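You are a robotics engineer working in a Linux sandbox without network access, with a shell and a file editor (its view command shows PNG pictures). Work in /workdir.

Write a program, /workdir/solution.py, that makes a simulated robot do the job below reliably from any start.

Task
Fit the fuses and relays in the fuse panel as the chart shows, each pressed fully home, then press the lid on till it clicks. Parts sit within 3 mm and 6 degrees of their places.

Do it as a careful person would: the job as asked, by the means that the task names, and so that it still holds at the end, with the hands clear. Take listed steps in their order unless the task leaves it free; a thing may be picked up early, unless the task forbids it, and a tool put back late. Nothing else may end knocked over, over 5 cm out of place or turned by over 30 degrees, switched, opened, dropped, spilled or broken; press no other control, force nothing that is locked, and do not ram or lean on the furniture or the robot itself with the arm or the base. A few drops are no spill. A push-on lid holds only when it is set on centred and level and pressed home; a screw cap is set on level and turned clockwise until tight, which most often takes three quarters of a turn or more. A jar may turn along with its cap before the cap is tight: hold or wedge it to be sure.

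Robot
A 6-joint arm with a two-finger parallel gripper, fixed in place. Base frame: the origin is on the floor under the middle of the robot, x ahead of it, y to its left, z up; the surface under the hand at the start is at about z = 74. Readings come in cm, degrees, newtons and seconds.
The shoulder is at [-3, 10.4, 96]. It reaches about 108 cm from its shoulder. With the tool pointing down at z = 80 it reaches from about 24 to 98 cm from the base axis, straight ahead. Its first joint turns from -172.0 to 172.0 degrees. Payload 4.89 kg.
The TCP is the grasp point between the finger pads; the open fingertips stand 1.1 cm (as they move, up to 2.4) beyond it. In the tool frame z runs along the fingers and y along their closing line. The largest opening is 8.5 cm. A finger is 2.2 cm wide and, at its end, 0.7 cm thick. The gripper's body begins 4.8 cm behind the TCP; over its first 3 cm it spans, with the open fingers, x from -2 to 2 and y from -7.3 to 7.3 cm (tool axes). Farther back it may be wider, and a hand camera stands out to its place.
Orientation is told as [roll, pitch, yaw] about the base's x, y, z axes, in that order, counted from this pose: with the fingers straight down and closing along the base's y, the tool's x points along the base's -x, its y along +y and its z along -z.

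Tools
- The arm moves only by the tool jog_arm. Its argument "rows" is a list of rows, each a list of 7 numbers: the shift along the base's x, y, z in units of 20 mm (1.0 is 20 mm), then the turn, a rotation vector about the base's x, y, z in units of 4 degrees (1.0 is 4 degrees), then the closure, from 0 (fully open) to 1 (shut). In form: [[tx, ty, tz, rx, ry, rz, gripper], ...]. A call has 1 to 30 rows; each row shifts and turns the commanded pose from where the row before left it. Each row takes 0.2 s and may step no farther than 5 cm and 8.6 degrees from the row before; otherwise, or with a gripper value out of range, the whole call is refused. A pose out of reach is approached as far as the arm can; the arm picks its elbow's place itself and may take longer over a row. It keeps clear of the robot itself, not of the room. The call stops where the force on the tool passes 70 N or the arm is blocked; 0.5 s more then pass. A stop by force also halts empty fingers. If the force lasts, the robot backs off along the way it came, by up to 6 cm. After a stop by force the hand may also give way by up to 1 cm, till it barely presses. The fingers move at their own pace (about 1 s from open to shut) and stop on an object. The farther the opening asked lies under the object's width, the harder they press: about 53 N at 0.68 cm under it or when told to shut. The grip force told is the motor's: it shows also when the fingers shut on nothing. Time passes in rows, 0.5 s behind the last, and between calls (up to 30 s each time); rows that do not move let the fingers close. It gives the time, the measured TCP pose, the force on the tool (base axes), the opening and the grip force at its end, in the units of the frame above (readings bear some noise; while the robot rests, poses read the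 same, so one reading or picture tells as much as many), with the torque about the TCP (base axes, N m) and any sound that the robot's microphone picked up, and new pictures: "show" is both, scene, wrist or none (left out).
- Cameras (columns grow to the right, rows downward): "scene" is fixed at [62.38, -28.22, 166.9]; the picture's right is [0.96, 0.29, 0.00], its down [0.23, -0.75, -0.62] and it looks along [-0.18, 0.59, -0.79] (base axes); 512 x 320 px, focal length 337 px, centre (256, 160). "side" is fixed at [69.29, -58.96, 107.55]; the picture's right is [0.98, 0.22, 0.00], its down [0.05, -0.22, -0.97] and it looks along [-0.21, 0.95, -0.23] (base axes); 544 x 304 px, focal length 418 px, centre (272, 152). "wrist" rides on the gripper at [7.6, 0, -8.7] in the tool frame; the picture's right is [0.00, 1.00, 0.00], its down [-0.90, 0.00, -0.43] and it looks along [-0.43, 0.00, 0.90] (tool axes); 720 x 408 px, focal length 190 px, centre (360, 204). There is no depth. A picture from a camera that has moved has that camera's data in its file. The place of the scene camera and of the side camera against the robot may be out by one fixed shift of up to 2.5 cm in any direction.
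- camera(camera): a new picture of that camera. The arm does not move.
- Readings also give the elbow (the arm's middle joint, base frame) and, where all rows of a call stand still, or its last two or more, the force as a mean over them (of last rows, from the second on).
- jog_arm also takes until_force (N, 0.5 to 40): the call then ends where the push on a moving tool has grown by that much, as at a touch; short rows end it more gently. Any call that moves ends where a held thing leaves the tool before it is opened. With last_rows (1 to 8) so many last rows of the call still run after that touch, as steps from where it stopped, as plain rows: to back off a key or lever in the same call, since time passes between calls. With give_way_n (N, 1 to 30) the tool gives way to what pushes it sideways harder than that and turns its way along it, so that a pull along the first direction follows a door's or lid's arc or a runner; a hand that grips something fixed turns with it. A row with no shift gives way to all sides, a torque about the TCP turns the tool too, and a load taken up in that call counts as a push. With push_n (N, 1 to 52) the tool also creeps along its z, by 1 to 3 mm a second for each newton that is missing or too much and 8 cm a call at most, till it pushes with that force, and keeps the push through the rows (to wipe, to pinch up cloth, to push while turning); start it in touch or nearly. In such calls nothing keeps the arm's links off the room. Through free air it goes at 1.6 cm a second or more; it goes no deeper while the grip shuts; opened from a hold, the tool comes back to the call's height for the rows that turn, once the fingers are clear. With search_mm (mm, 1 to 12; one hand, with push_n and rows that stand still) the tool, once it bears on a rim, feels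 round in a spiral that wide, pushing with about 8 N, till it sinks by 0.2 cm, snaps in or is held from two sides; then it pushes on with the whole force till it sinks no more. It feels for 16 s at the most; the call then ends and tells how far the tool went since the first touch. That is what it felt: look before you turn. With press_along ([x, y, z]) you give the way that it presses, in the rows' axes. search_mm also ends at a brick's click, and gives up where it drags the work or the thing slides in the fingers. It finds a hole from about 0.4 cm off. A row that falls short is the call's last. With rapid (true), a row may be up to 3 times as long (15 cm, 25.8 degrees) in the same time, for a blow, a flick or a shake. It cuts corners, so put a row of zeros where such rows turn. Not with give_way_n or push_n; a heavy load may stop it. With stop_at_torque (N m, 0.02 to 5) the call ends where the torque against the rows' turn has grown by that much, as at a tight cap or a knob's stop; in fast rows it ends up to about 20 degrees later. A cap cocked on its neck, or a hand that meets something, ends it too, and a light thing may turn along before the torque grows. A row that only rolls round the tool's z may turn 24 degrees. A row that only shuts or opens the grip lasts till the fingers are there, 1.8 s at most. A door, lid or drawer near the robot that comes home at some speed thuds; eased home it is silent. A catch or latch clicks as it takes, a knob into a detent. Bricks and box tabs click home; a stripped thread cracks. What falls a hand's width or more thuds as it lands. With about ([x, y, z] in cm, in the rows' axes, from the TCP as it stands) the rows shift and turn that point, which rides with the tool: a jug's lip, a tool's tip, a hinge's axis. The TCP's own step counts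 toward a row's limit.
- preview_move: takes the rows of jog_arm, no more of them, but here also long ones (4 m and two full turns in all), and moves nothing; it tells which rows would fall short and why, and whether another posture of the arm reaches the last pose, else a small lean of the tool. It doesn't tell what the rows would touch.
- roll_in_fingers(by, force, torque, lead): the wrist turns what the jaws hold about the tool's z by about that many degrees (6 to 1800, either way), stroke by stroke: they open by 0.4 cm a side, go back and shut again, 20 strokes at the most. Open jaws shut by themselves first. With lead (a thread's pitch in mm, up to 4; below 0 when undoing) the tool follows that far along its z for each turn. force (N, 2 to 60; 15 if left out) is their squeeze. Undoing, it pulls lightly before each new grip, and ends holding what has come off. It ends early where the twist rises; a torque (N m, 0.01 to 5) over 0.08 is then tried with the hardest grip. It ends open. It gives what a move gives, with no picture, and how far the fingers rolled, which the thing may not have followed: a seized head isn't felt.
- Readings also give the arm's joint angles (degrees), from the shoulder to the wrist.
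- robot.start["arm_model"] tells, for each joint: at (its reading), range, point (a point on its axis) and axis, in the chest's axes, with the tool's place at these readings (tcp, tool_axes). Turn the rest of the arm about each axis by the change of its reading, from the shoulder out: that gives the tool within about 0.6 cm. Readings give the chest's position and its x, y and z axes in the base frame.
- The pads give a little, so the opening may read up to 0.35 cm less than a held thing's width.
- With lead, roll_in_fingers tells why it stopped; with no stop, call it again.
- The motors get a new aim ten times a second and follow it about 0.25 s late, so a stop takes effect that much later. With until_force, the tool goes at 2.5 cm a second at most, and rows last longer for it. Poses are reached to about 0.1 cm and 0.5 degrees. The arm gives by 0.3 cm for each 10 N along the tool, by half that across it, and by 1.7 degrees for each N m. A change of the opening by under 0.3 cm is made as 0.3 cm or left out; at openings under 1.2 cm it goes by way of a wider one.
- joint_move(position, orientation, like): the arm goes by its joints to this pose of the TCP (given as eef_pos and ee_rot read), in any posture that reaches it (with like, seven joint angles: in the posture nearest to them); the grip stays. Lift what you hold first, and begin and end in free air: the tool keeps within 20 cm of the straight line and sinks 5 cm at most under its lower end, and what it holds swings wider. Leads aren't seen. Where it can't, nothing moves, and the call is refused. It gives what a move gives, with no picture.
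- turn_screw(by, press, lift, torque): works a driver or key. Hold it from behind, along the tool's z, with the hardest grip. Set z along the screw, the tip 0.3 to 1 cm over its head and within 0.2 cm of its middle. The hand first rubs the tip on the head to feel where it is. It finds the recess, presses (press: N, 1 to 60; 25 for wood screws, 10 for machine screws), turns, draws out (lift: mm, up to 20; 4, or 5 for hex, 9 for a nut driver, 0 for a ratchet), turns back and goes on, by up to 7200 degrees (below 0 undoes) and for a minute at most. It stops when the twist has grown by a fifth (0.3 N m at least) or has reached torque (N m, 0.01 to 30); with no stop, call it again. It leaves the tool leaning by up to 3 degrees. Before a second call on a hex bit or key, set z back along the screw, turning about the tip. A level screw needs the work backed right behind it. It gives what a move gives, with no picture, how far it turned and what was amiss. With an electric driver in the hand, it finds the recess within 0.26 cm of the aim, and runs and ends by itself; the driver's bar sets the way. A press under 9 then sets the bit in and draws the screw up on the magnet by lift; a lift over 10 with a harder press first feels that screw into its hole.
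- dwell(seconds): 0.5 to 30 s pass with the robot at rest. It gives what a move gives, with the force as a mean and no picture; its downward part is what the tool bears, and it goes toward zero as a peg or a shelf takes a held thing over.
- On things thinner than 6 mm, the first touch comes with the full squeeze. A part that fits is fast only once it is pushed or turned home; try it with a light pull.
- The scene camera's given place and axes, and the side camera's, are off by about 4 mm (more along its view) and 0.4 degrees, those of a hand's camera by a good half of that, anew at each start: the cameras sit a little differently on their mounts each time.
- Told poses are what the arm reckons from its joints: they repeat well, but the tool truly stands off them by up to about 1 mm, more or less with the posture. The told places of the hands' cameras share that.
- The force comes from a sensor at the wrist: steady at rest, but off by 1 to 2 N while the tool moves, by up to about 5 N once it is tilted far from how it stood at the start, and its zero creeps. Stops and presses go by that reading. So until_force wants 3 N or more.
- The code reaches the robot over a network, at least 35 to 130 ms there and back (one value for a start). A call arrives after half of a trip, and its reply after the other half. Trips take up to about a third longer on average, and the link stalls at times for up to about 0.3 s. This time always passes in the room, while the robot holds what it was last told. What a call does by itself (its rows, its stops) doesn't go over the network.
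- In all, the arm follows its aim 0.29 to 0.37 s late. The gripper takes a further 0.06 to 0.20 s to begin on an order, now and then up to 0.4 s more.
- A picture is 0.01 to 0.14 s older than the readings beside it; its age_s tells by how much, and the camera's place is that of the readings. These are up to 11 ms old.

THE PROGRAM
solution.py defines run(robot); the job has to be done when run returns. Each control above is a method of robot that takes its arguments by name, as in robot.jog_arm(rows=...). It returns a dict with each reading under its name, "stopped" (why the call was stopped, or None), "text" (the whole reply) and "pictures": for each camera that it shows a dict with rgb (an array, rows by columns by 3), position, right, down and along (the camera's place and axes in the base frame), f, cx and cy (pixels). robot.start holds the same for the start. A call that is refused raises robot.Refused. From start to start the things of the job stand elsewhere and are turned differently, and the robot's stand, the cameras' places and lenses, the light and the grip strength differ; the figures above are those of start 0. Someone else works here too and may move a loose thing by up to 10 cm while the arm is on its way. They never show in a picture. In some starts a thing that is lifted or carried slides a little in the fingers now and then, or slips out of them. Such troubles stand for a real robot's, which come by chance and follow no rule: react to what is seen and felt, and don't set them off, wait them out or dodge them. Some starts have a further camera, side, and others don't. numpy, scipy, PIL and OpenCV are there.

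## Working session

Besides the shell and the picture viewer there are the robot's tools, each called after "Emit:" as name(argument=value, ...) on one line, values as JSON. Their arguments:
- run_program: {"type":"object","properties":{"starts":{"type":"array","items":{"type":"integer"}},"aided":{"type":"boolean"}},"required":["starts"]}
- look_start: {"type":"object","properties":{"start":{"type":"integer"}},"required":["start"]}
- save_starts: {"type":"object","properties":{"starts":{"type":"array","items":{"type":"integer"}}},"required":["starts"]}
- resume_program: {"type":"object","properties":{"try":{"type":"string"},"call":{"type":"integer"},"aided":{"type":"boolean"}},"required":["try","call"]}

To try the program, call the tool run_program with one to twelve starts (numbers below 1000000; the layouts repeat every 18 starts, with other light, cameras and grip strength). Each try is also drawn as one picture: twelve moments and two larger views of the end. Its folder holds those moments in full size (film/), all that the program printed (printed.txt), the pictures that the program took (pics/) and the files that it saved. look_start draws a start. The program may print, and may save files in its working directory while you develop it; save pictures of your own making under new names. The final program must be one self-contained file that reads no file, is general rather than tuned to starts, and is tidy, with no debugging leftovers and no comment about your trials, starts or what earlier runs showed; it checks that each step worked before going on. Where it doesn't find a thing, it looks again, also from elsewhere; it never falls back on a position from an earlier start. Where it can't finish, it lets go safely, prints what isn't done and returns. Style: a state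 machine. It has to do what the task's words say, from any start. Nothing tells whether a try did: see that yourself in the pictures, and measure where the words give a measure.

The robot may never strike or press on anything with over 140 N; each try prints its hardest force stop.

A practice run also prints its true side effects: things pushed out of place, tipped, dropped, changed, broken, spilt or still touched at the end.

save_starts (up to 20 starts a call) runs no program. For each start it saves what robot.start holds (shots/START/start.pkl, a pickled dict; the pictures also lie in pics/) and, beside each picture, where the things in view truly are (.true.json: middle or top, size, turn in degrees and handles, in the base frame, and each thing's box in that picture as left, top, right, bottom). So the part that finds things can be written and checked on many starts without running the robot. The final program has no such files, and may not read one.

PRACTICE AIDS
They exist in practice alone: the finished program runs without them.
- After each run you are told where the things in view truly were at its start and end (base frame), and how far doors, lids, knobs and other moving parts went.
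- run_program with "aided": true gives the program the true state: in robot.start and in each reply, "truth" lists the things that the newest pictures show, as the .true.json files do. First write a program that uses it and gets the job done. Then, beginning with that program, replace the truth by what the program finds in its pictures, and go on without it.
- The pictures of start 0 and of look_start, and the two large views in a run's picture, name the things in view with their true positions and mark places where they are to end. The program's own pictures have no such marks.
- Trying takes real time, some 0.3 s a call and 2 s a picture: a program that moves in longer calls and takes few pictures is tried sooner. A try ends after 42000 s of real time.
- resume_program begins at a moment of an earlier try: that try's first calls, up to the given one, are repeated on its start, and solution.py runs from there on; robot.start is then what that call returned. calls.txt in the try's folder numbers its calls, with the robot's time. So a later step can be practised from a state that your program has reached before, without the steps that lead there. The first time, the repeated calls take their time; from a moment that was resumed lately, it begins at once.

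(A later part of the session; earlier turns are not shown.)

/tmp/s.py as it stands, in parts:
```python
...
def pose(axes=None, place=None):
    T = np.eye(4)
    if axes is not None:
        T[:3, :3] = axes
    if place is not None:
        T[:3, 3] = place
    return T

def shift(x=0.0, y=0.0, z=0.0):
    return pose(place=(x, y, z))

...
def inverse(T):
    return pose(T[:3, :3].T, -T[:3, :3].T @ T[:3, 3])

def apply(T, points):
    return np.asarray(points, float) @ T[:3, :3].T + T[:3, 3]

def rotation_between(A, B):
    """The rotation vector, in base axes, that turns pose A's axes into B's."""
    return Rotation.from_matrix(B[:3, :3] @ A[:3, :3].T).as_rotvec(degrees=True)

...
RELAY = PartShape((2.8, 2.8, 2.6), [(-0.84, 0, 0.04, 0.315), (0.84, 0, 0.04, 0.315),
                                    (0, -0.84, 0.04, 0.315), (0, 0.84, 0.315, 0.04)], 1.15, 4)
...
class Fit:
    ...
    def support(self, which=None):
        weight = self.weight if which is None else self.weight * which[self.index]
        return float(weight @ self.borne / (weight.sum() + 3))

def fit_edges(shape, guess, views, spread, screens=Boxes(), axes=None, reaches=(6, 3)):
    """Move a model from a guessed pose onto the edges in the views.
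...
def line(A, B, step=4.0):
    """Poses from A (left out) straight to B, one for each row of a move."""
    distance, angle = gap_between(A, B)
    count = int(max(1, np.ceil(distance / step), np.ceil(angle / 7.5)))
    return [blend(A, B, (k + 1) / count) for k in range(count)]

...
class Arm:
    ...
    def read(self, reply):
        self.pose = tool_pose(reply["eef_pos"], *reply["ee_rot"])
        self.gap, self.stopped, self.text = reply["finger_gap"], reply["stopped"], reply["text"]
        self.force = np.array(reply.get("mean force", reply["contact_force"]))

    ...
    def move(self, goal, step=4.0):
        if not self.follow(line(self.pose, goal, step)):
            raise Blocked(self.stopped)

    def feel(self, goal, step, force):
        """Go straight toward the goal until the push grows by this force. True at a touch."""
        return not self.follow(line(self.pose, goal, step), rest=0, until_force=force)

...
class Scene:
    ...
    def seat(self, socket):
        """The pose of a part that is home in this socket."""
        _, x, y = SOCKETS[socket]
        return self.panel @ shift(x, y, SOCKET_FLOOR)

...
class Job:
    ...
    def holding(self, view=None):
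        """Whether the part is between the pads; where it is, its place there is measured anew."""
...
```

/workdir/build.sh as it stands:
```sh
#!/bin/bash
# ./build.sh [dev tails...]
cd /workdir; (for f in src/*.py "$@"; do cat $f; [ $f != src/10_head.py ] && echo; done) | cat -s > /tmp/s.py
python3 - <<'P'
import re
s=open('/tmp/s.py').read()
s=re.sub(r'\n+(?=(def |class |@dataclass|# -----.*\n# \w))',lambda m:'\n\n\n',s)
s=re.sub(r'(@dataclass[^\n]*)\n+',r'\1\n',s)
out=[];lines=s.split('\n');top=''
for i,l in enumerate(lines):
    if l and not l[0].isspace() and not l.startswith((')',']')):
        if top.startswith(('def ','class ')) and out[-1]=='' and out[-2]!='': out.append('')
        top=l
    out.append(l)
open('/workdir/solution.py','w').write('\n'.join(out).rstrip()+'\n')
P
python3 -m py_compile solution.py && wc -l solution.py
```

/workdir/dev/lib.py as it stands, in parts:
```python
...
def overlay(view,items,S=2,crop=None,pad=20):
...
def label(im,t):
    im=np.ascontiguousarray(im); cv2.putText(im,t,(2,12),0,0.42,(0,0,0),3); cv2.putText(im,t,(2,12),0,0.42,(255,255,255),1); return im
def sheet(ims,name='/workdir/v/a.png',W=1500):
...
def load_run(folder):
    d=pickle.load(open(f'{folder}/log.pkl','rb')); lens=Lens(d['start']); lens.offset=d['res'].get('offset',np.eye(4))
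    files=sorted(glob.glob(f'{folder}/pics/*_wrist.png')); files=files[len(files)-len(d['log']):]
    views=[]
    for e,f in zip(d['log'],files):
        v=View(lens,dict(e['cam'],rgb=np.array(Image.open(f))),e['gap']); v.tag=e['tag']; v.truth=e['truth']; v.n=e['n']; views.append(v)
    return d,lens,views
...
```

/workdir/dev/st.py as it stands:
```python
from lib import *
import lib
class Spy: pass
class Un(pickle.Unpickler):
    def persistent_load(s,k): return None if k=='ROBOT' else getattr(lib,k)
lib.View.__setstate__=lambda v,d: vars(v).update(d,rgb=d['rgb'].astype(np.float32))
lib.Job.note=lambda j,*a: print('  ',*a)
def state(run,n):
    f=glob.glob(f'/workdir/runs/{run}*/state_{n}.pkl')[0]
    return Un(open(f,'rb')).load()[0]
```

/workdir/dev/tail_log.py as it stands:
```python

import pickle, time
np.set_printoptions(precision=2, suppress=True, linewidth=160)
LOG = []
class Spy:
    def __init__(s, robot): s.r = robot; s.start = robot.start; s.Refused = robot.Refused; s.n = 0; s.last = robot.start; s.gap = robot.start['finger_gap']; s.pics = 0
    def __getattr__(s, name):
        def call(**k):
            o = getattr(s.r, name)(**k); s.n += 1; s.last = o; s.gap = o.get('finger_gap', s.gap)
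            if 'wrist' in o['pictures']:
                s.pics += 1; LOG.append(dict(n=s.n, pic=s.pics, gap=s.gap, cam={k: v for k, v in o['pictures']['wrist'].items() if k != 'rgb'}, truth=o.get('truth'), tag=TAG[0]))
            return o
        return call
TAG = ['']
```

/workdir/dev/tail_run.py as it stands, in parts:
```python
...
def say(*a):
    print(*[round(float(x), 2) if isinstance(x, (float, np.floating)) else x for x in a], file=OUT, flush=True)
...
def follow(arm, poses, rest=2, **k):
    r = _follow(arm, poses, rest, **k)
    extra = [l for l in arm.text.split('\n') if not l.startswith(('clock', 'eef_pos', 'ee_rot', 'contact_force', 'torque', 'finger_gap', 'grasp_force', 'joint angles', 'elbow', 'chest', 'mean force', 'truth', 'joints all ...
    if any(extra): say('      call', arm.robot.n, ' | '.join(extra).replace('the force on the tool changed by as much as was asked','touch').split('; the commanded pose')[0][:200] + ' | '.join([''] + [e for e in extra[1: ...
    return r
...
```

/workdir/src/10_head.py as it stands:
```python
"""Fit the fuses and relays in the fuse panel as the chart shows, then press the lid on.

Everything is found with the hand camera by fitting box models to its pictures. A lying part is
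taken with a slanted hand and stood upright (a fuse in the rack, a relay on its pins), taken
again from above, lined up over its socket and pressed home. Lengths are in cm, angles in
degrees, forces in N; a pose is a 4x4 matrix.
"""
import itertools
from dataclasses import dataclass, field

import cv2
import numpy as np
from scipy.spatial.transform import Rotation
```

```bash
cd /workdir; cut -c1-250 runs/009_start0/trace.txt | tail -n +5
```

```text
38 pic 19 t None choose
38 pic 19 t None inspect red fuse tries 0 sure 0.97 at [15.66  0.19  0.61] axis [ 0.69 -0.7  -0.18]
40 pic 20 t None take red fuse tries 0 sure 0.96 at [15.63  0.19  0.62] axis [ 0.7  -0.69 -0.2 ]
49 pic 22 t None lay red fuse tries 0 sure 0.96 at [15.64  0.21  0.62] axis [ 0.7  -0.69 -0.18]
55 pic 23 t 126.1 inspect red fuse tries 0 sure 0.96 at [ 31.96 -19.     0.31] axis [-0.78 -0.63  0.  ]
57 pic 24 t None take red fuse tries 0 sure 0.93 at [ 31.9  -19.06   0.46] axis [-0.78 -0.62  0.  ]
66 pic 26 t None stand red fuse tries 0 sure 0.8 at [ 31.9  -19.07   0.45] axis [-0.78 -0.62 -0.  ]
    line up [-0.08  0.14] [ 0.25 -0.71  0.4 ] [-0.01  0.02  0.1 ] 0.77
    line up [-0.06  0.3 ] [ 3.08 -2.73 -0.61] [ 0.02 -0.06 -0.  ] 0.77
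    line up [-0.11 -0.28] [-2.99  3.05  0.24] [ 0.03 -0.06 -0.01] 0.76
      call 74 stopped in row 8: touch [-0.3  0.4 -0.7]
    rack True [-0.12 -0.05  1.12] [-0.3  0.4 -0.7]
76 pic 29 t 162.4 inspect red fuse tries 0 sure 0.8 at [20.79 -5.19  4.24] axis [0.03 0.04 1.  ]
82 pic 32 t None choose
82 pic 32 t None inspect green fuse tries 0 sure 0.89 at [-3.41 -9.92  0.44] axis [ 0.32 -0.95  0.  ]
84 pic 33 t None take green fuse tries 0 sure 0.95 at [-3.43 -9.95  0.44] axis [ 0.3  -0.95  0.  ]
93 pic 35 t None lay green fuse tries 0 sure 0.96 at [-3.43 -9.93  0.44] axis [ 0.31 -0.95  0.  ]
      call 97 stopped in row 11: touch [-0.3  0.6  1.2]
100 pic 36 t 209.8 inspect green fuse tries 0 sure 0.96 at [ 32.01 -19.     0.51] axis [-1.   -0.07 -0.  ]
102 pic 37 t None take green fuse tries 0 sure 0.9 at [ 31.97 -19.11   0.46] axis [-1.   -0.08 -0.  ]
111 pic 39 t None stand green fuse tries 0 sure 0.78 at [ 31.95 -19.11   0.45] axis [-1.   -0.08 -0.  ]
    line up [-0.13  0.12] [ 1.27 -0.31  0.07] [ 0.03 -0.05 -0.04] 0.7
    line up [-0.02  0.19] [ 2.21 -1.78 -0.25] [ 0.02 -0.04 -0.03] 0.64
    line up [-0.09 -0.18] [-1.87  2.45 -0.07] [ 0.05 -0.06 -0.03] 0.61
      call 119 stopped in row 9: touch [-0.7  0.6 -1.1]
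    rack True [-0.1  -0.09  1.05] [-0.7  0.6 -1.1]
121 pic 42 t 244.7 inspect green fuse tries 0 sure 0.78 at [20.85 -5.21  4.15] axis [0.03 0.02 1.  ]
127 pic 45 t None choose
127 pic 45 t None inspect brown relay tries 0 sure 0.85 at [-16.76  -7.77   1.59] axis [ 0.61 -0.79 -0.04]
129 pic 46 t None take brown relay tries 0 sure 0.82 at [-16.71  -7.76   1.54] axis [ 0.58 -0.82  0.  ]
138 pic 48 t None stand brown relay tries 0 sure 0.76 at [-16.76  -7.75   1.57] axis [ 0.6  -0.8  -0.04]
      call 142 stopped in row 10: touch [-1.   0.7 -1. ]
145 pic 49 t 296.3 inspect brown relay tries 0 sure 0.76 at [ 32.02 -19.01   2.49] axis [-0. -0.  1.]
147 pic 50 t None take brown relay tries 0 sure 0.75 at [ 31.88 -19.02   2.46] axis [-0.  0.  1.]
156 pic 52 t None insert brown relay tries 0 sure 0.82 at [ 31.96 -18.98   2.36] axis [-0.02  0.02  1.  ]
    line up [-0.02 -0.1 ] [-0.05 -0.16  0.04] [ 0.04 -0.01 -0.02] 0.83
    line up [-0.08  0.06] [ 0.09 -0.25 -0.07] [ 0.02 -0.02 -0.02] 0.83
    line up [-0.05 -0.11] [-0.22  0.28 -0.42] [ 0.05 -0.01 -0.02] 0.84
   mark 165
      call 166 stopped in row 15: touch [-1.3  3.9 -0.9]
    insert 4 True [-0.04  0.1   0.99] [-1.53  3.55  0.78] ["joints allow a turn about the tool's z of: [280.0, -70.0]", 'chest position: [-0.01, 0.01, 96.01]', 'chest axes: [[1.0, 0.0, 0.0], [0.0, 1.0, -0.0001], [0.0, 0.0001, 1.0]]']
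      call 168 stopped in row 10: touch [-0.8  0.8  0.2]
    insert 10 True [-0.01  0.1   0.81] [-1.63  2.51  0.71] ["joints allow a turn about the tool's z of: [280.0, -70.0]", 'chest position: [-0.01, 0.01, 96.01]', 'chest axes: [[1.0, 0.0, 0.0], [0.0, 1.0, -0.0001], [0.0, 0.0001, 1.0]]']
      call 170 stopped in row 17: touch [-0.9  0.6  0.8]
    insert 20 True [-0.02  0.09  0.51] [-1.19  2.81  0.66] ["joints allow a turn about the tool's z of: [280.0, -70.0]", 'chest position: [-0.01, 0.01, 96.01]', 'chest axes: [[1.0, 0.0, 0.0], [0.0, 1.0, -0.0001], [0.0, 0.0001, 1.0]]']
      call 172 heard: snap | stopped in row 26: touch | stopped in row 26: the force on the tool changed by as much as was asked; the commanded pose now lies on the row's line, as far along as the tool got [-1.7 -0.3  4.7]
    insert 35 True [-0.02  0.1   0.01] [-1.92  2.16  4.53] ["joints allow a turn about the tool's z of: [270.0, -70.0]", 'chest position: [-0.02, 0.0, 96.01]', 'chest axes: [[1.0, 0.0, 0.0001], [0.0, 1.0, 0.0], [-0.0001, 0.0, 1.0]]']
176 pic 55 t 357.4 choose
176 pic 55 t 357.4 inspect yellow fuse tries 0 sure 0.82 at [17.29  7.73  0.45] axis [-0.74  0.67 -0.  ]
178 pic 56 t None take yellow fuse tries 0 sure 0.88 at [17.23  7.71  0.45] axis [-0.75  0.66 -0.  ]
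187 pic 58 t None lay yellow fuse tries 0 sure 0.88 at [17.22  7.72  0.45] axis [-0.75  0.67 -0.  ]
193 pic 59 t 392.7 inspect yellow fuse tries 0 sure 0.88 at [ 32.03 -19.02   0.32] axis [-1.   -0.07  0.  ]
195 pic 60 t None take yellow fuse tries 0 sure 0.96 at [ 31.96 -19.09   0.46] axis [-1.   -0.07 -0.  ]
204 pic 62 t None stand yellow fuse tries 0 sure 0.89 at [ 31.97 -19.08   0.42] axis [-1.   -0.07 -0.02]
    line up [-0.01 -0.26] [-7.36  8.62 -0.09] [-0.    0.01  0.07] 0.58
    line up [-0.01 -0.35] [-1.1   0.52 -1.14] [0.02 0.   0.02] 0.67
    line up [-0.14 -0.1 ] [ 0.14  0.13 -0.4 ] [ 0.   -0.02  0.04] 0.61
      call 212 stopped in row 4: touch [-1.9  0.5 -0.9]
    rack True [-0.08  0.02  0.91] [-1.9  0.5 -0.9]
214 pic 65 t 423.8 inspect yellow fuse tries 0 sure 0.89 at [20.73 -5.16  4.08] axis [ 0. -0.  1.]
220 pic 68 t None choose
220 pic 68 t None inspect orange fuse tries 0 sure 0.91 at [-8.69 10.53  0.44] axis [ 0.31 -0.95 -0.  ]
222 pic 69 t None take orange fuse tries 0 sure 0.96 at [-8.74 10.51  0.44] axis [ 0.3  -0.95  0.  ]
```

```bash
cd /workdir/dev; python3 -c "
from lib import *
d,lens,V=load_run('/workdir/runs/009_start0')
ims=[]
for k in (25,26,27,28,29,30,61,62,63,64,49,50,52,54):
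    v=V[k]; c=apply(v.tool,(0,0,2.6)) if v.tag not in('inspect',) else apply(v.camera,(0,-3.4,17.7))
    ims.append(label(overlay(v,[],3,c,58),f'{k+1} {v.tag}'))
sheet(ims)
"
```

```text
(no output)
```

View /workdir/v/a.png

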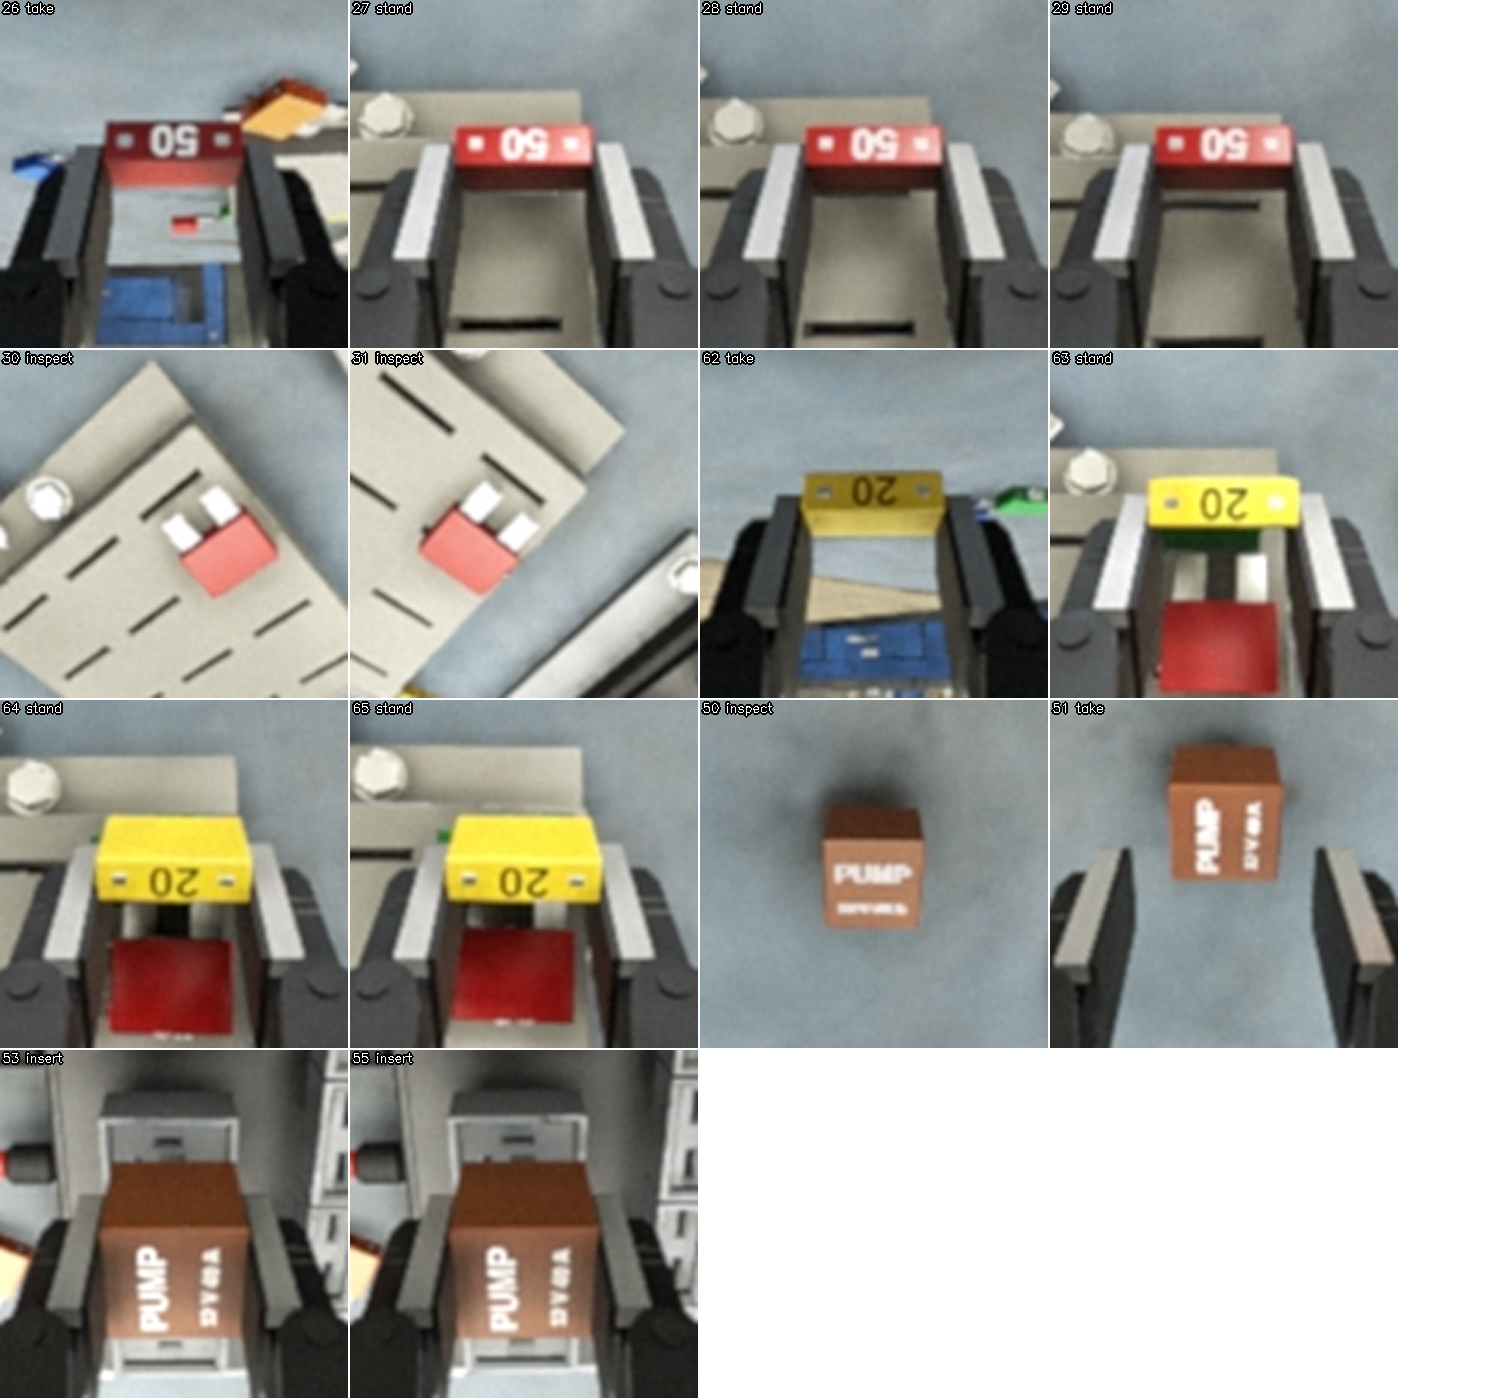

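```bash
cd /workdir/dev; sed -n '160,176p' ../runs/009_start0/calls.txt | cut -c1-330; python3 -c "
from st import *
d,lens,V=load_run('/workdir/runs/009_start0')
j=state('009',165); G=j.grasp.tool
for k in (51,52,53,54):
    v=V[k]; 
    for sp in ((0.2, 0.08, 0.2, 2, 6, 2),(0.2, 0.08, 0.15, .5, 1, .5)):
        f=fit_edges(RELAY,v.tool@inverse(G),[v],sp,axes=v.tool[:3,:3],reaches=(8,4)); H=inverse(v.tool)@f.pose
        print(k,v.tool[:3,3],rotation_between(V[54].tool,v.tool),'tips',apply(H,(0,0,-1.15)),'head',apply(H,(0,0,2.6)),rotation_between(inverse(G),H),round(f.support(),2))
"
```

```text
160 328.2 s camera
161 329.6 s jog_arm
162 329.6 s camera
163 330.9 s jog_arm
164 331.0 s camera
165 332.3 s jog_arm
166 335.9 s jog_arm
167 337.1 s jog_arm
168 339.6 s jog_arm
169 340.9 s jog_arm
170 344.8 s jog_arm
171 346.1 s jog_arm
172 351.9 s jog_arm
173 353.2 s jog_arm
174 354.4 s jog_arm
175 355.5 s jog_arm
176 357.4 s jog_arm
51 [62.04  3.6  83.06] [ -1.38   1.17 139.  ] tips [ 0.01 -0.04  4.22] head [ 0.02 -0.04  0.47] [-0.43 -0.39  0.07] 0.85
51 [62.04  3.6  83.06] [ -1.38   1.17 139.  ] tips [ 0.01 -0.06  4.22] head [ 0.02 -0.04  0.47] [-0.14 -0.3   0.09] 0.84
52 [53.51 43.96 83.39] [ 0.15 -0.47  0.51] tips [ 0.02 -0.06  4.23] head [ 0.   -0.01  0.48] [ 0.17 -0.05  0.17] 0.82
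52 [53.51 43.96 83.39] [ 0.15 -0.47  0.51] tips [ 0.02 -0.05  4.23] head [ 0.   -0.02  0.48] [ 0.03 -0.04  0.03] 0.82
53 [53.57 44.08 83.39] [ 0.14 -0.46  0.53] tips [ 0.01 -0.06  4.24] head [ 0.   -0.02  0.49] [ 0.16 -0.09  0.16] 0.82
53 [53.57 44.08 83.39] [ 0.14 -0.46  0.53] tips [ 0.01 -0.05  4.24] head [-0.   -0.02  0.49] [ 0.02 -0.07  0.03] 0.82
54 [53.52 43.97 83.49] [-0. -0. -0.] tips [ 0.01 -0.05  4.24] head [-0.   -0.02  0.49] [0.02 0.   0.01] 0.8
54 [53.52 43.97 83.49] [-0. -0. -0.] tips [ 0.01 -0.05  4.24] head [-0.   -0.02  0.49] [ 0.   -0.01  0.  ] 0.8
```

```bash
cd /workdir; cat > dev/opt.py <<'E'
RESUME = '/workdir/runs/009_start0/state_165.pkl'
def resumed(job, state):
    arm, r = job.arm, job.arm.robot
    T0 = arm.pose.copy(); c = 1 - arm.opening / 8.5
    def step(d, rest=2, n=1):
        o = r.jog_arm(rows=[[*(np.array(d) / 2 / n), 0, 0, 0, c]] * n + [[0] * 6 + [c]] * rest); arm.read(o); return o
    cmd = np.zeros(3)
    for d in [(0, 0, 0), (0, 0, 1.0), (0, 0, 0)] + [(0, .03, 0)] * 5 + [(0, -.03, 0)] * 5 + [(.03, 0, 0)] * 5 + [(-.06, 0, 0)] * 3 + [(0, 0, -0.3)] * 3 + [(.5, .5, 0), (-.5, -.5, 0), (-.5, -.5, 0), (.5, .5, 0), (0, 0, 0)]:
        cmd += d; step(d); say('cmd', cmd, 'err', arm.pose[:3, 3] - T0[:3, 3] - cmd, rotation_between(T0, arm.pose), r.last['joint angles'])
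    S = job.scene.seat(13)
    for off in [(0, 0), (.15, 0), (.25, 0), (.4, 0), (0, .15), (0, .25), (0, .4), (-.25, -.25)]:
        goal = S @ shift(*off, 0) @ job.grasp.tool
        arm.move(shift(z=1.9) @ goal, 1.0)
        a = (inverse(S) @ arm.pose @ inverse(job.grasp.tool))[:3, 3]
        t = arm.feel(shift(z=0.7) @ goal, 0.08, 6)
        say('off', off, a, t, (inverse(S) @ arm.pose @ inverse(job.grasp.tool))[:3, 3], arm.force)
        arm.move(shift(z=1.2) @ arm.pose, 0.5)
    return None
E
./build.sh dev/tail_log.py dev/tail_run.py dev/opt.py
```

```text
1647 solution.py
```

Emit:
resume_program(try="009_start0", call=165)

```text
start 0: the program ran to its end; ended at 420 s after 53 calls; force stops 0; side effects: fp relay1 is still touched; picture: runs/010_start0/film.png
truly, at the start (base frame, cm): black relay middle [17.3, 53.8, 75.4], turned 133.0 degrees; brown relay middle [35.3, 46.4, 75.7], turned -135.0 degrees; purple relay middle [26.9, 41.4, 75.4], turned 84.0 degrees; white relay middle [20.1, 70.4, 75.4], turned 176.0 degrees; orange fuse middle [54.1, 53.8, 74.4], turned 18.0 degrees; green fuse middle [80.8, 25.1, 74.7], turned 104.0 degrees; blue fuse middle [41.7, 16.0, 74.4], turned 151.0 degrees; yellow fuse middle [51.4, 17.0, 74.4], turned -61.0 degrees; red fuse middle [88.2, 26.2, 74.4], turned 39.0 degrees; green fuse middle [43.4, 35.6, 74.4], turned 18.0 degrees; yellow fuse middle [77.8, 30.9, 74.4], turned -134.0 degrees; red fuse middle [63.8, 29.1, 74.8], turned 45.0 degrees; yellow fuse middle [71.2, 32.5, 74.5], turned -132.0 degrees; orange fuse middle [66.4, 13.2, 74.7], turned 9.0 degrees; green fuse middle [79.2, 12.6, 74.4], turned -103.0 degrees; blue fuse middle [80.2, 9.6, 74.4], turned 77.0 degrees
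truly, at the end (base frame, cm): black relay middle [17.3, 53.8, 75.4], turned 133.0 degrees; brown relay middle [53.2, 44.1, 81.5], turned -45.0 degrees; purple relay middle [26.9, 41.4, 75.4], turned 84.0 degrees; white relay middle [20.1, 70.4, 75.4], turned 176.0 degrees; orange fuse middle [54.1, 53.8, 74.4], turned 18.0 degrees; green fuse middle [80.8, 25.1, 74.7], turned 104.0 degrees; blue fuse middle [41.7, 16.0, 74.4], turned 151.0 degrees; yellow fuse middle [51.4, 17.0, 74.4], turned -61.0 degrees; red fuse middle [88.2, 26.2, 74.4], turned 39.0 degrees; green fuse middle [64.4, 21.1, 76.2], turned -44.0 degrees; yellow fuse middle [77.8, 30.9, 74.4], turned -134.0 degrees; red fuse middle [65.8, 22.8, 76.2], turned -46.0 degrees; yellow fuse middle [71.2, 32.5, 74.5], turned -132.0 degrees; orange fuse middle [66.4, 13.2, 74.7], turned 9.0 degrees; green fuse middle [79.2, 12.6, 74.4], turned -103.0 degrees; blue fuse middle [80.2, 9.6, 74.4], turned 77.0 degrees
calls 218 pics 0 wall 73 cpu 1
```

```bash
cd /workdir; cut -c1-200 $(ls -d runs/* | tail -1)/trace.txt
```

```text
cmd [0. 0. 0.] err [0. 0. 0.] [ 0.  -0.   0.1] [30.7, 32.6, 0.0, 95.6, 127.6, 89.9, -104.3]
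cmd [0. 0. 1.] err [-0.11 -0.04  0.04] [ 0.  -0.   0.1] [30.8, 31.7, 0.0, 95.3, 126.4, 89.9, -104.3]
cmd [0. 0. 1.] err [-0.11 -0.04  0.03] [ 0.  -0.   0.1] [30.8, 31.7, 0.0, 95.3, 126.4, 89.9, -104.3]
cmd [0.   0.03 1.  ] err [-0.01  0.06 -0.01] [ 0.  -0.   0.1] [30.8, 31.8, 0.0, 95.1, 126.3, 89.9, -104.2]
cmd [0.   0.06 1.  ] err [-0.01  0.03 -0.01] [ 0.  -0.   0.1] [30.8, 31.8, 0.0, 95.1, 126.3, 89.9, -104.2]
cmd [0.   0.09 1.  ] err [-0.01  0.   -0.01] [ 0.  -0.   0.1] [30.8, 31.8, 0.0, 95.1, 126.3, 89.9, -104.2]
cmd [0.   0.12 1.  ] err [-0.01 -0.03 -0.01] [0. 0. 0.] [30.8, 31.8, 0.0, 95.1, 126.3, 89.9, -104.2]
cmd [0.   0.15 1.  ] err [-0.04  0.04  0.01] [0. 0. 0.] [30.9, 31.9, 0.0, 95.0, 126.3, 89.9, -104.1]
cmd [0.   0.12 1.  ] err [-0.04  0.07  0.01] [0. 0. 0.] [30.9, 31.9, 0.0, 95.0, 126.3, 89.9, -104.1]
cmd [0.   0.09 1.  ] err [-0.01 -0.02 -0.01] [ 0.  -0.   0.1] [30.8, 31.8, 0.0, 95.1, 126.3, 89.9, -104.2]
cmd [0.   0.06 1.  ] err [-0.01  0.01 -0.02] [0. 0. 0.] [30.8, 31.8, 0.0, 95.1, 126.3, 89.9, -104.2]
cmd [0.   0.03 1.  ] err [-0.01  0.04 -0.02] [0. 0. 0.] [30.8, 31.8, 0.0, 95.1, 126.3, 89.9, -104.2]
cmd [0. 0. 1.] err [-0.01  0.01  0.1 ] [ 0.  -0.   0.1] [30.7, 31.7, 0.0, 95.2, 126.3, 89.9, -104.3]
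cmd [0.03 0.   1.  ] err [-0.03  0.01  0.09] [0. 0. 0.] [30.7, 31.7, 0.0, 95.2, 126.3, 89.9, -104.3]
cmd [0.06 0.   1.  ] err [-0.06  0.01  0.09] [0. 0. 0.] [30.7, 31.7, 0.0, 95.2, 126.3, 89.9, -104.3]
cmd [0.09 0.   1.  ] err [-0.09  0.01  0.09] [0. 0. 0.] [30.7, 31.7, 0.0, 95.2, 126.3, 89.9, -104.3]
cmd [0.12 0.   1.  ] err [-0.04  0.02  0.04] [0. 0. 0.] [30.7, 31.8, 0.0, 95.0, 126.2, 89.9, -104.3]
cmd [0.15 0.   1.  ] err [-0.07  0.02  0.04] [0. 0. 0.] [30.7, 31.8, 0.0, 95.0, 126.2, 89.9, -104.3]
cmd [0.09 0.   1.  ] err [-0.01  0.02  0.04] [ 0.  -0.   0.1] [30.7, 31.8, 0.0, 95.0, 126.2, 89.9, -104.3]
cmd [0.03 0.   1.  ] err [-0.05 -0.02  0.03] [ 0.  -0.   0.1] [30.7, 31.7, 0.0, 95.2, 126.3, 89.9, -104.3]
cmd [-0.03  0.    1.  ] err [ 0.01 -0.02  0.03] [ 0.  -0.   0.1] [30.7, 31.7, 0.0, 95.2, 126.3, 89.9, -104.3]
cmd [-0.03  0.    0.7 ] err [-0.07 -0.04  0.05] [0. 0. 0.] [30.8, 31.9, 0.0, 95.5, 126.8, 89.9, -104.3]
cmd [-0.03  0.    0.4 ] err [-0.07 -0.04  0.01] [0. 0. 0.] [30.8, 32.1, 0.0, 95.6, 127.2, 89.9, -104.3]
cmd [-0.03  0.    0.1 ] err [-0.07 -0.03 -0.  ] [ 0.  -0.   0.1] [30.8, 32.4, 0.0, 95.7, 127.5, 89.9, -104.3]
cmd [0.47 0.5  0.1 ] err [-0.04 -0.02  0.02] [ 0.07 -0.07 -0.  ] [30.9, 33.2, 0.0, 94.3, 126.9, 89.9, -104.1]
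cmd [-0.03  0.    0.1 ] err [-0.05  0.01 -0.  ] [ 0.  -0.   0.1] [30.8, 32.5, 0.0, 95.7, 127.5, 89.9, -104.3]
cmd [-0.53 -0.5   0.1 ] err [-0.06  0.03 -0.03] [ 0.  -0.   0.1] [30.6, 31.7, 0.0, 97.0, 128.1, 89.9, -104.4]
cmd [-0.03  0.    0.1 ] err [-0.08  0.01  0.04] [0. 0. 0.] [30.8, 32.4, 0.0, 95.7, 127.5, 89.9, -104.3]
cmd [-0.03  0.    0.1 ] err [-0.08  0.01  0.05] [ 0.  -0.   0.1] [30.8, 32.4, 0.0, 95.7, 127.5, 89.9, -104.3]
      call 196 stopped in row 15: touch [-0.9  1.3  0.7]
off (0, 0) [0.04 0.05 1.89] True [-0.05  0.09  0.93] [-0.9  1.3  0.7]
      call 199 stopped in row 14: touch [-0.7  0.4  1. ]
off (0.15, 0) [ 0.1  -0.03  1.89] True [0.14 0.01 1.11] [-0.7  0.4  1. ]
      call 202 stopped in row 14: touch [-1.   0.6  0.7]
off (0.25, 0) [0.27 0.05 1.86] True [0.25 0.02 1.12] [-1.   0.6  0.7]
      call 205 stopped in row 15: touch [-0.9 -0.1  1.4]
off (0.4, 0) [ 0.47 -0.02  1.92] True [ 0.45 -0.07  1.13] [-0.9 -0.1  1.4]
      call 208 stopped in row 16: touch [-1.3  0.   0.3]
off (0, 0.15) [-0.04  0.18  1.9 ] True [-0.03  0.16  1.01] [-1.3  0.   0.3]
      call 211 stopped in row 14: touch [-0.9  0.3  0.2]
off (0, 0.25) [0.02 0.32 1.94] True [0.01 0.31 1.11] [-0.9  0.3  0.2]
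      call 214 stopped in row 15: touch [-0.8  0.2  1.1]
off (0, 0.4) [0.04 0.34 1.89] True [0.08 0.38 1.12] [-0.8  0.2  1.1]
      call 217 stopped in row 14: touch [-0.9  0.2  0.6]
off (-0.25, -0.25) [-0.26 -0.2   1.86] True [-0.27 -0.18  1.11] [-0.9  0.2  0.6]
```

```bash
cd /workdir; cat > dev/opt.py <<'E'
RESUME = '/workdir/runs/009_start0/state_165.pkl'
def resumed(job, state):
    arm, r = job.arm, job.arm.robot
    S = job.scene.seat(13)
    here = lambda: (inverse(S) @ arm.pose @ inverse(job.grasp.tool))[:3, 3]
    for off, push, mm in [((0, 0), 40, 3), ((.15, 0), 45, 3), ((.2, -.2), 45, 4), ((0, .15), 30, 2), ((-.3, .1), 50, 4)]:
        goal = S @ shift(*off, 0) @ job.grasp.tool
        arm.move(shift(z=1.9) @ goal, 1.0); arm.move(shift(z=1.3) @ goal, 0.5)
        a = here(); t = r.last['clock']
        arm.follow([], rest=3, push_n=push, search_mm=mm)
        say('off', off, a, here(), arm.force, r.last['clock'] - t, arm.stopped, r.last['torque'], arm.gap)
        arm.follow([], rest=3); say('  rest', here(), arm.force)
        arm.follow(line(arm.pose, shift(z=3.5) @ arm.pose, 0.3))
        job.holding(); say('  in hand', job.grasp.tool[:3, 3], arm.gap)
    return None
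E
./build.sh dev/tail_log.py dev/tail_run.py dev/opt.py; sed -i "s/' | '.join(extra).replace(.*\[:200\], arm.force)/' | '.join(extra).replace('the force on the tool changed by as much as was asked','touch').replace('; the commanded pose now lies on the row\\\\'s line, as far along as the tool got','')[:400], arm.force)/" dev/tail_run.py; grep -n "if any(extra)" dev/tail_run.py;  ./build.sh dev/tail_log.py dev/tail_run.py dev/opt.py
```

```text
1644 solution.py
30:    if any(extra): say('      call', arm.robot.n, ' | '.join(extra).replace('the force on the tool changed by as much as was asked','touch').replace('; the commanded pose now lies on the row\'s line, as far along as the tool got','')[:400], arm.force)
1644 solution.py
```

Emit:
resume_program(try="009_start0", call=165)

```text
start 0: the program ran to its end; ended at 411 s after 30 calls; force stops 0; side effects: fp relay1 is still touched; picture: runs/011_start0/film.png
truly, at the start (base frame, cm): black relay middle [17.3, 53.8, 75.4], turned 133.0 degrees; brown relay middle [35.3, 46.4, 75.7], turned -135.0 degrees; purple relay middle [26.9, 41.4, 75.4], turned 84.0 degrees; white relay middle [20.1, 70.4, 75.4], turned 176.0 degrees; orange fuse middle [54.1, 53.8, 74.4], turned 18.0 degrees; green fuse middle [80.8, 25.1, 74.7], turned 104.0 degrees; blue fuse middle [41.7, 16.0, 74.4], turned 151.0 degrees; yellow fuse middle [51.4, 17.0, 74.4], turned -61.0 degrees; red fuse middle [88.2, 26.2, 74.4], turned 39.0 degrees; green fuse middle [43.4, 35.6, 74.4], turned 18.0 degrees; yellow fuse middle [77.8, 30.9, 74.4], turned -134.0 degrees; red fuse middle [63.8, 29.1, 74.8], turned 45.0 degrees; yellow fuse middle [71.2, 32.5, 74.5], turned -132.0 degrees; orange fuse middle [66.4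, 13.2, 74.7], turned 9.0 degrees; green fuse middle [79.2, 12.6, 74.4], turned -103.0 degrees; blue fuse middle [80.2, 9.6, 74.4], turned 77.0 degrees
truly, at the end (base frame, cm): black relay middle [17.3, 53.8, 75.4], turned 133.0 degrees; brown relay middle [53.7, 44.1, 82.5], turned -45.0 degrees; purple relay middle [26.9, 41.4, 75.4], turned 84.0 degrees; white relay middle [20.1, 70.4, 75.4], turned 176.0 degrees; orange fuse middle [54.1, 53.8, 74.4], turned 18.0 degrees; green fuse middle [80.8, 25.1, 74.7], turned 104.0 degrees; blue fuse middle [41.7, 16.0, 74.4], turned 151.0 degrees; yellow fuse middle [51.4, 17.0, 74.4], turned -61.0 degrees; red fuse middle [88.2, 26.2, 74.4], turned 39.0 degrees; green fuse middle [64.4, 21.1, 76.2], turned -44.0 degrees; yellow fuse middle [77.8, 30.9, 74.4], turned -134.0 degrees; red fuse middle [65.8, 22.8, 76.2], turned -46.0 degrees; yellow fuse middle [71.2, 32.5, 74.5], turned -132.0 degrees; orange fuse middle [66.4, 13.2, 74.7], turned 9.0 degrees; green fuse middle [79.2, 12.6, 74.4], turned -103.0 degrees; blue fuse middle [80.2, 9.6, 74.4], turned 77.0 degrees
calls 195 pics 5 wall 69 cpu 1
```

```bash
cd /workdir; cut -c1-450 $(ls -d runs/* | tail -1)/trace.txt
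```

```text
      call 168 the tool went since the first touch: [0.04, 0.23, -0.54] | stopped in row 3: it sank and bears again, or is held from two sides; the commanded pose is now the measured one [-2.45  0.53 10.35]
off (0, 0) [ 0.02 -0.03  1.27] [-0.08  0.12  0.34] [-2.45  0.53 10.35] 7.9 stopped in row 3: it sank and bears again, or is held from two sides; the commanded pose is now the measured one [-0.03, -0.09, -0.03] 2.81
  rest [-0.07  0.12  0.34] [-5.93 -0.26  2.68]
  in hand [-0.03 -0.02  3.32] 2.81
      call 174 the tool went since the first touch: [-0.1, 0.14, -1.16] | heard: snap | stopped in row 3: it sank and bears again, or is held from two sides; the commanded pose is now the measured one [-1.74  0.08 14.43]
off (0.15, 0) [0.22 0.06 1.3 ] [-0.01  0.07 -0.01] [-1.74  0.08 14.43] 5.4 stopped in row 3: it sank and bears again, or is held from two sides; the commanded pose is now the measured one [0.21, -0.13, -0.01] 2.81
  rest [-0.01  0.07 -0.01] [-3.49 -2.27  5.48]
      call 176 heard: pop [-1.33  0.5  -0.14]
  in hand [-0.02 -0.01  3.31] 2.81
      call 180 the tool went since the first touch: [0.06, 0.27, -1.16] | heard: snap | stopped in row 3: it sank and bears again, or is held from two sides; the commanded pose is now the measured one [-1.74  0.02 14.5 ]
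off (0.2, -0.2) [ 0.14 -0.15  1.33] [-0.02  0.07 -0.02] [-1.74  0.02 14.5 ] 5.7 stopped in row 3: it sank and bears again, or is held from two sides; the commanded pose is now the measured one [0.0, -0.13, -0.03] 2.81
  rest [-0.02  0.07 -0.02] [-3.35 -1.12  5.37]
      call 182 heard: pop [-1.28  0.11 -0.26]
  in hand [-0.05 -0.01  3.25] 2.81
      call 186 the tool went since the first touch: [0.0, -0.01, -0.52] | stopped in row 3: it sank and bears again, or is held from two sides; the commanded pose is now the measured one [-2.34 -0.83 10.03]
off (0, 0.15) [-0.1   0.15  1.26] [-0.    0.1   0.45] [-2.34 -0.83 10.03] 13.5 stopped in row 3: it sank and bears again, or is held from two sides; the commanded pose is now the measured one [0.01, -0.14, 0.0] 2.81
  rest [-0.    0.1   0.45] [-0.53  0.15  1.28]
  in hand [-0.01 -0.01  3.3 ] 2.81
      call 192 the tool went since the first touch: [0.16, -0.27, -1.59] | heard: snap | stopped in row 3: it sank and bears again, or is held from two sides; the commanded pose is now the measured one [-1.86 -0.25 20.43]
off (-0.3, 0.1) [-0.28  0.09  1.28] [-0.03  0.09 -0.46] [-1.86 -0.25 20.43] 7.8 stopped in row 3: it sank and bears again, or is held from two sides; the commanded pose is now the measured one [0.15, -0.26, -0.03] 2.81
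  rest [-0.03  0.09 -0.46] [-3.96 -0.88  6.19]
      call 194 heard: pop [-1.42  0.23 -0.08]
  in hand [ 0.01 -0.02  2.92] 2.81
```

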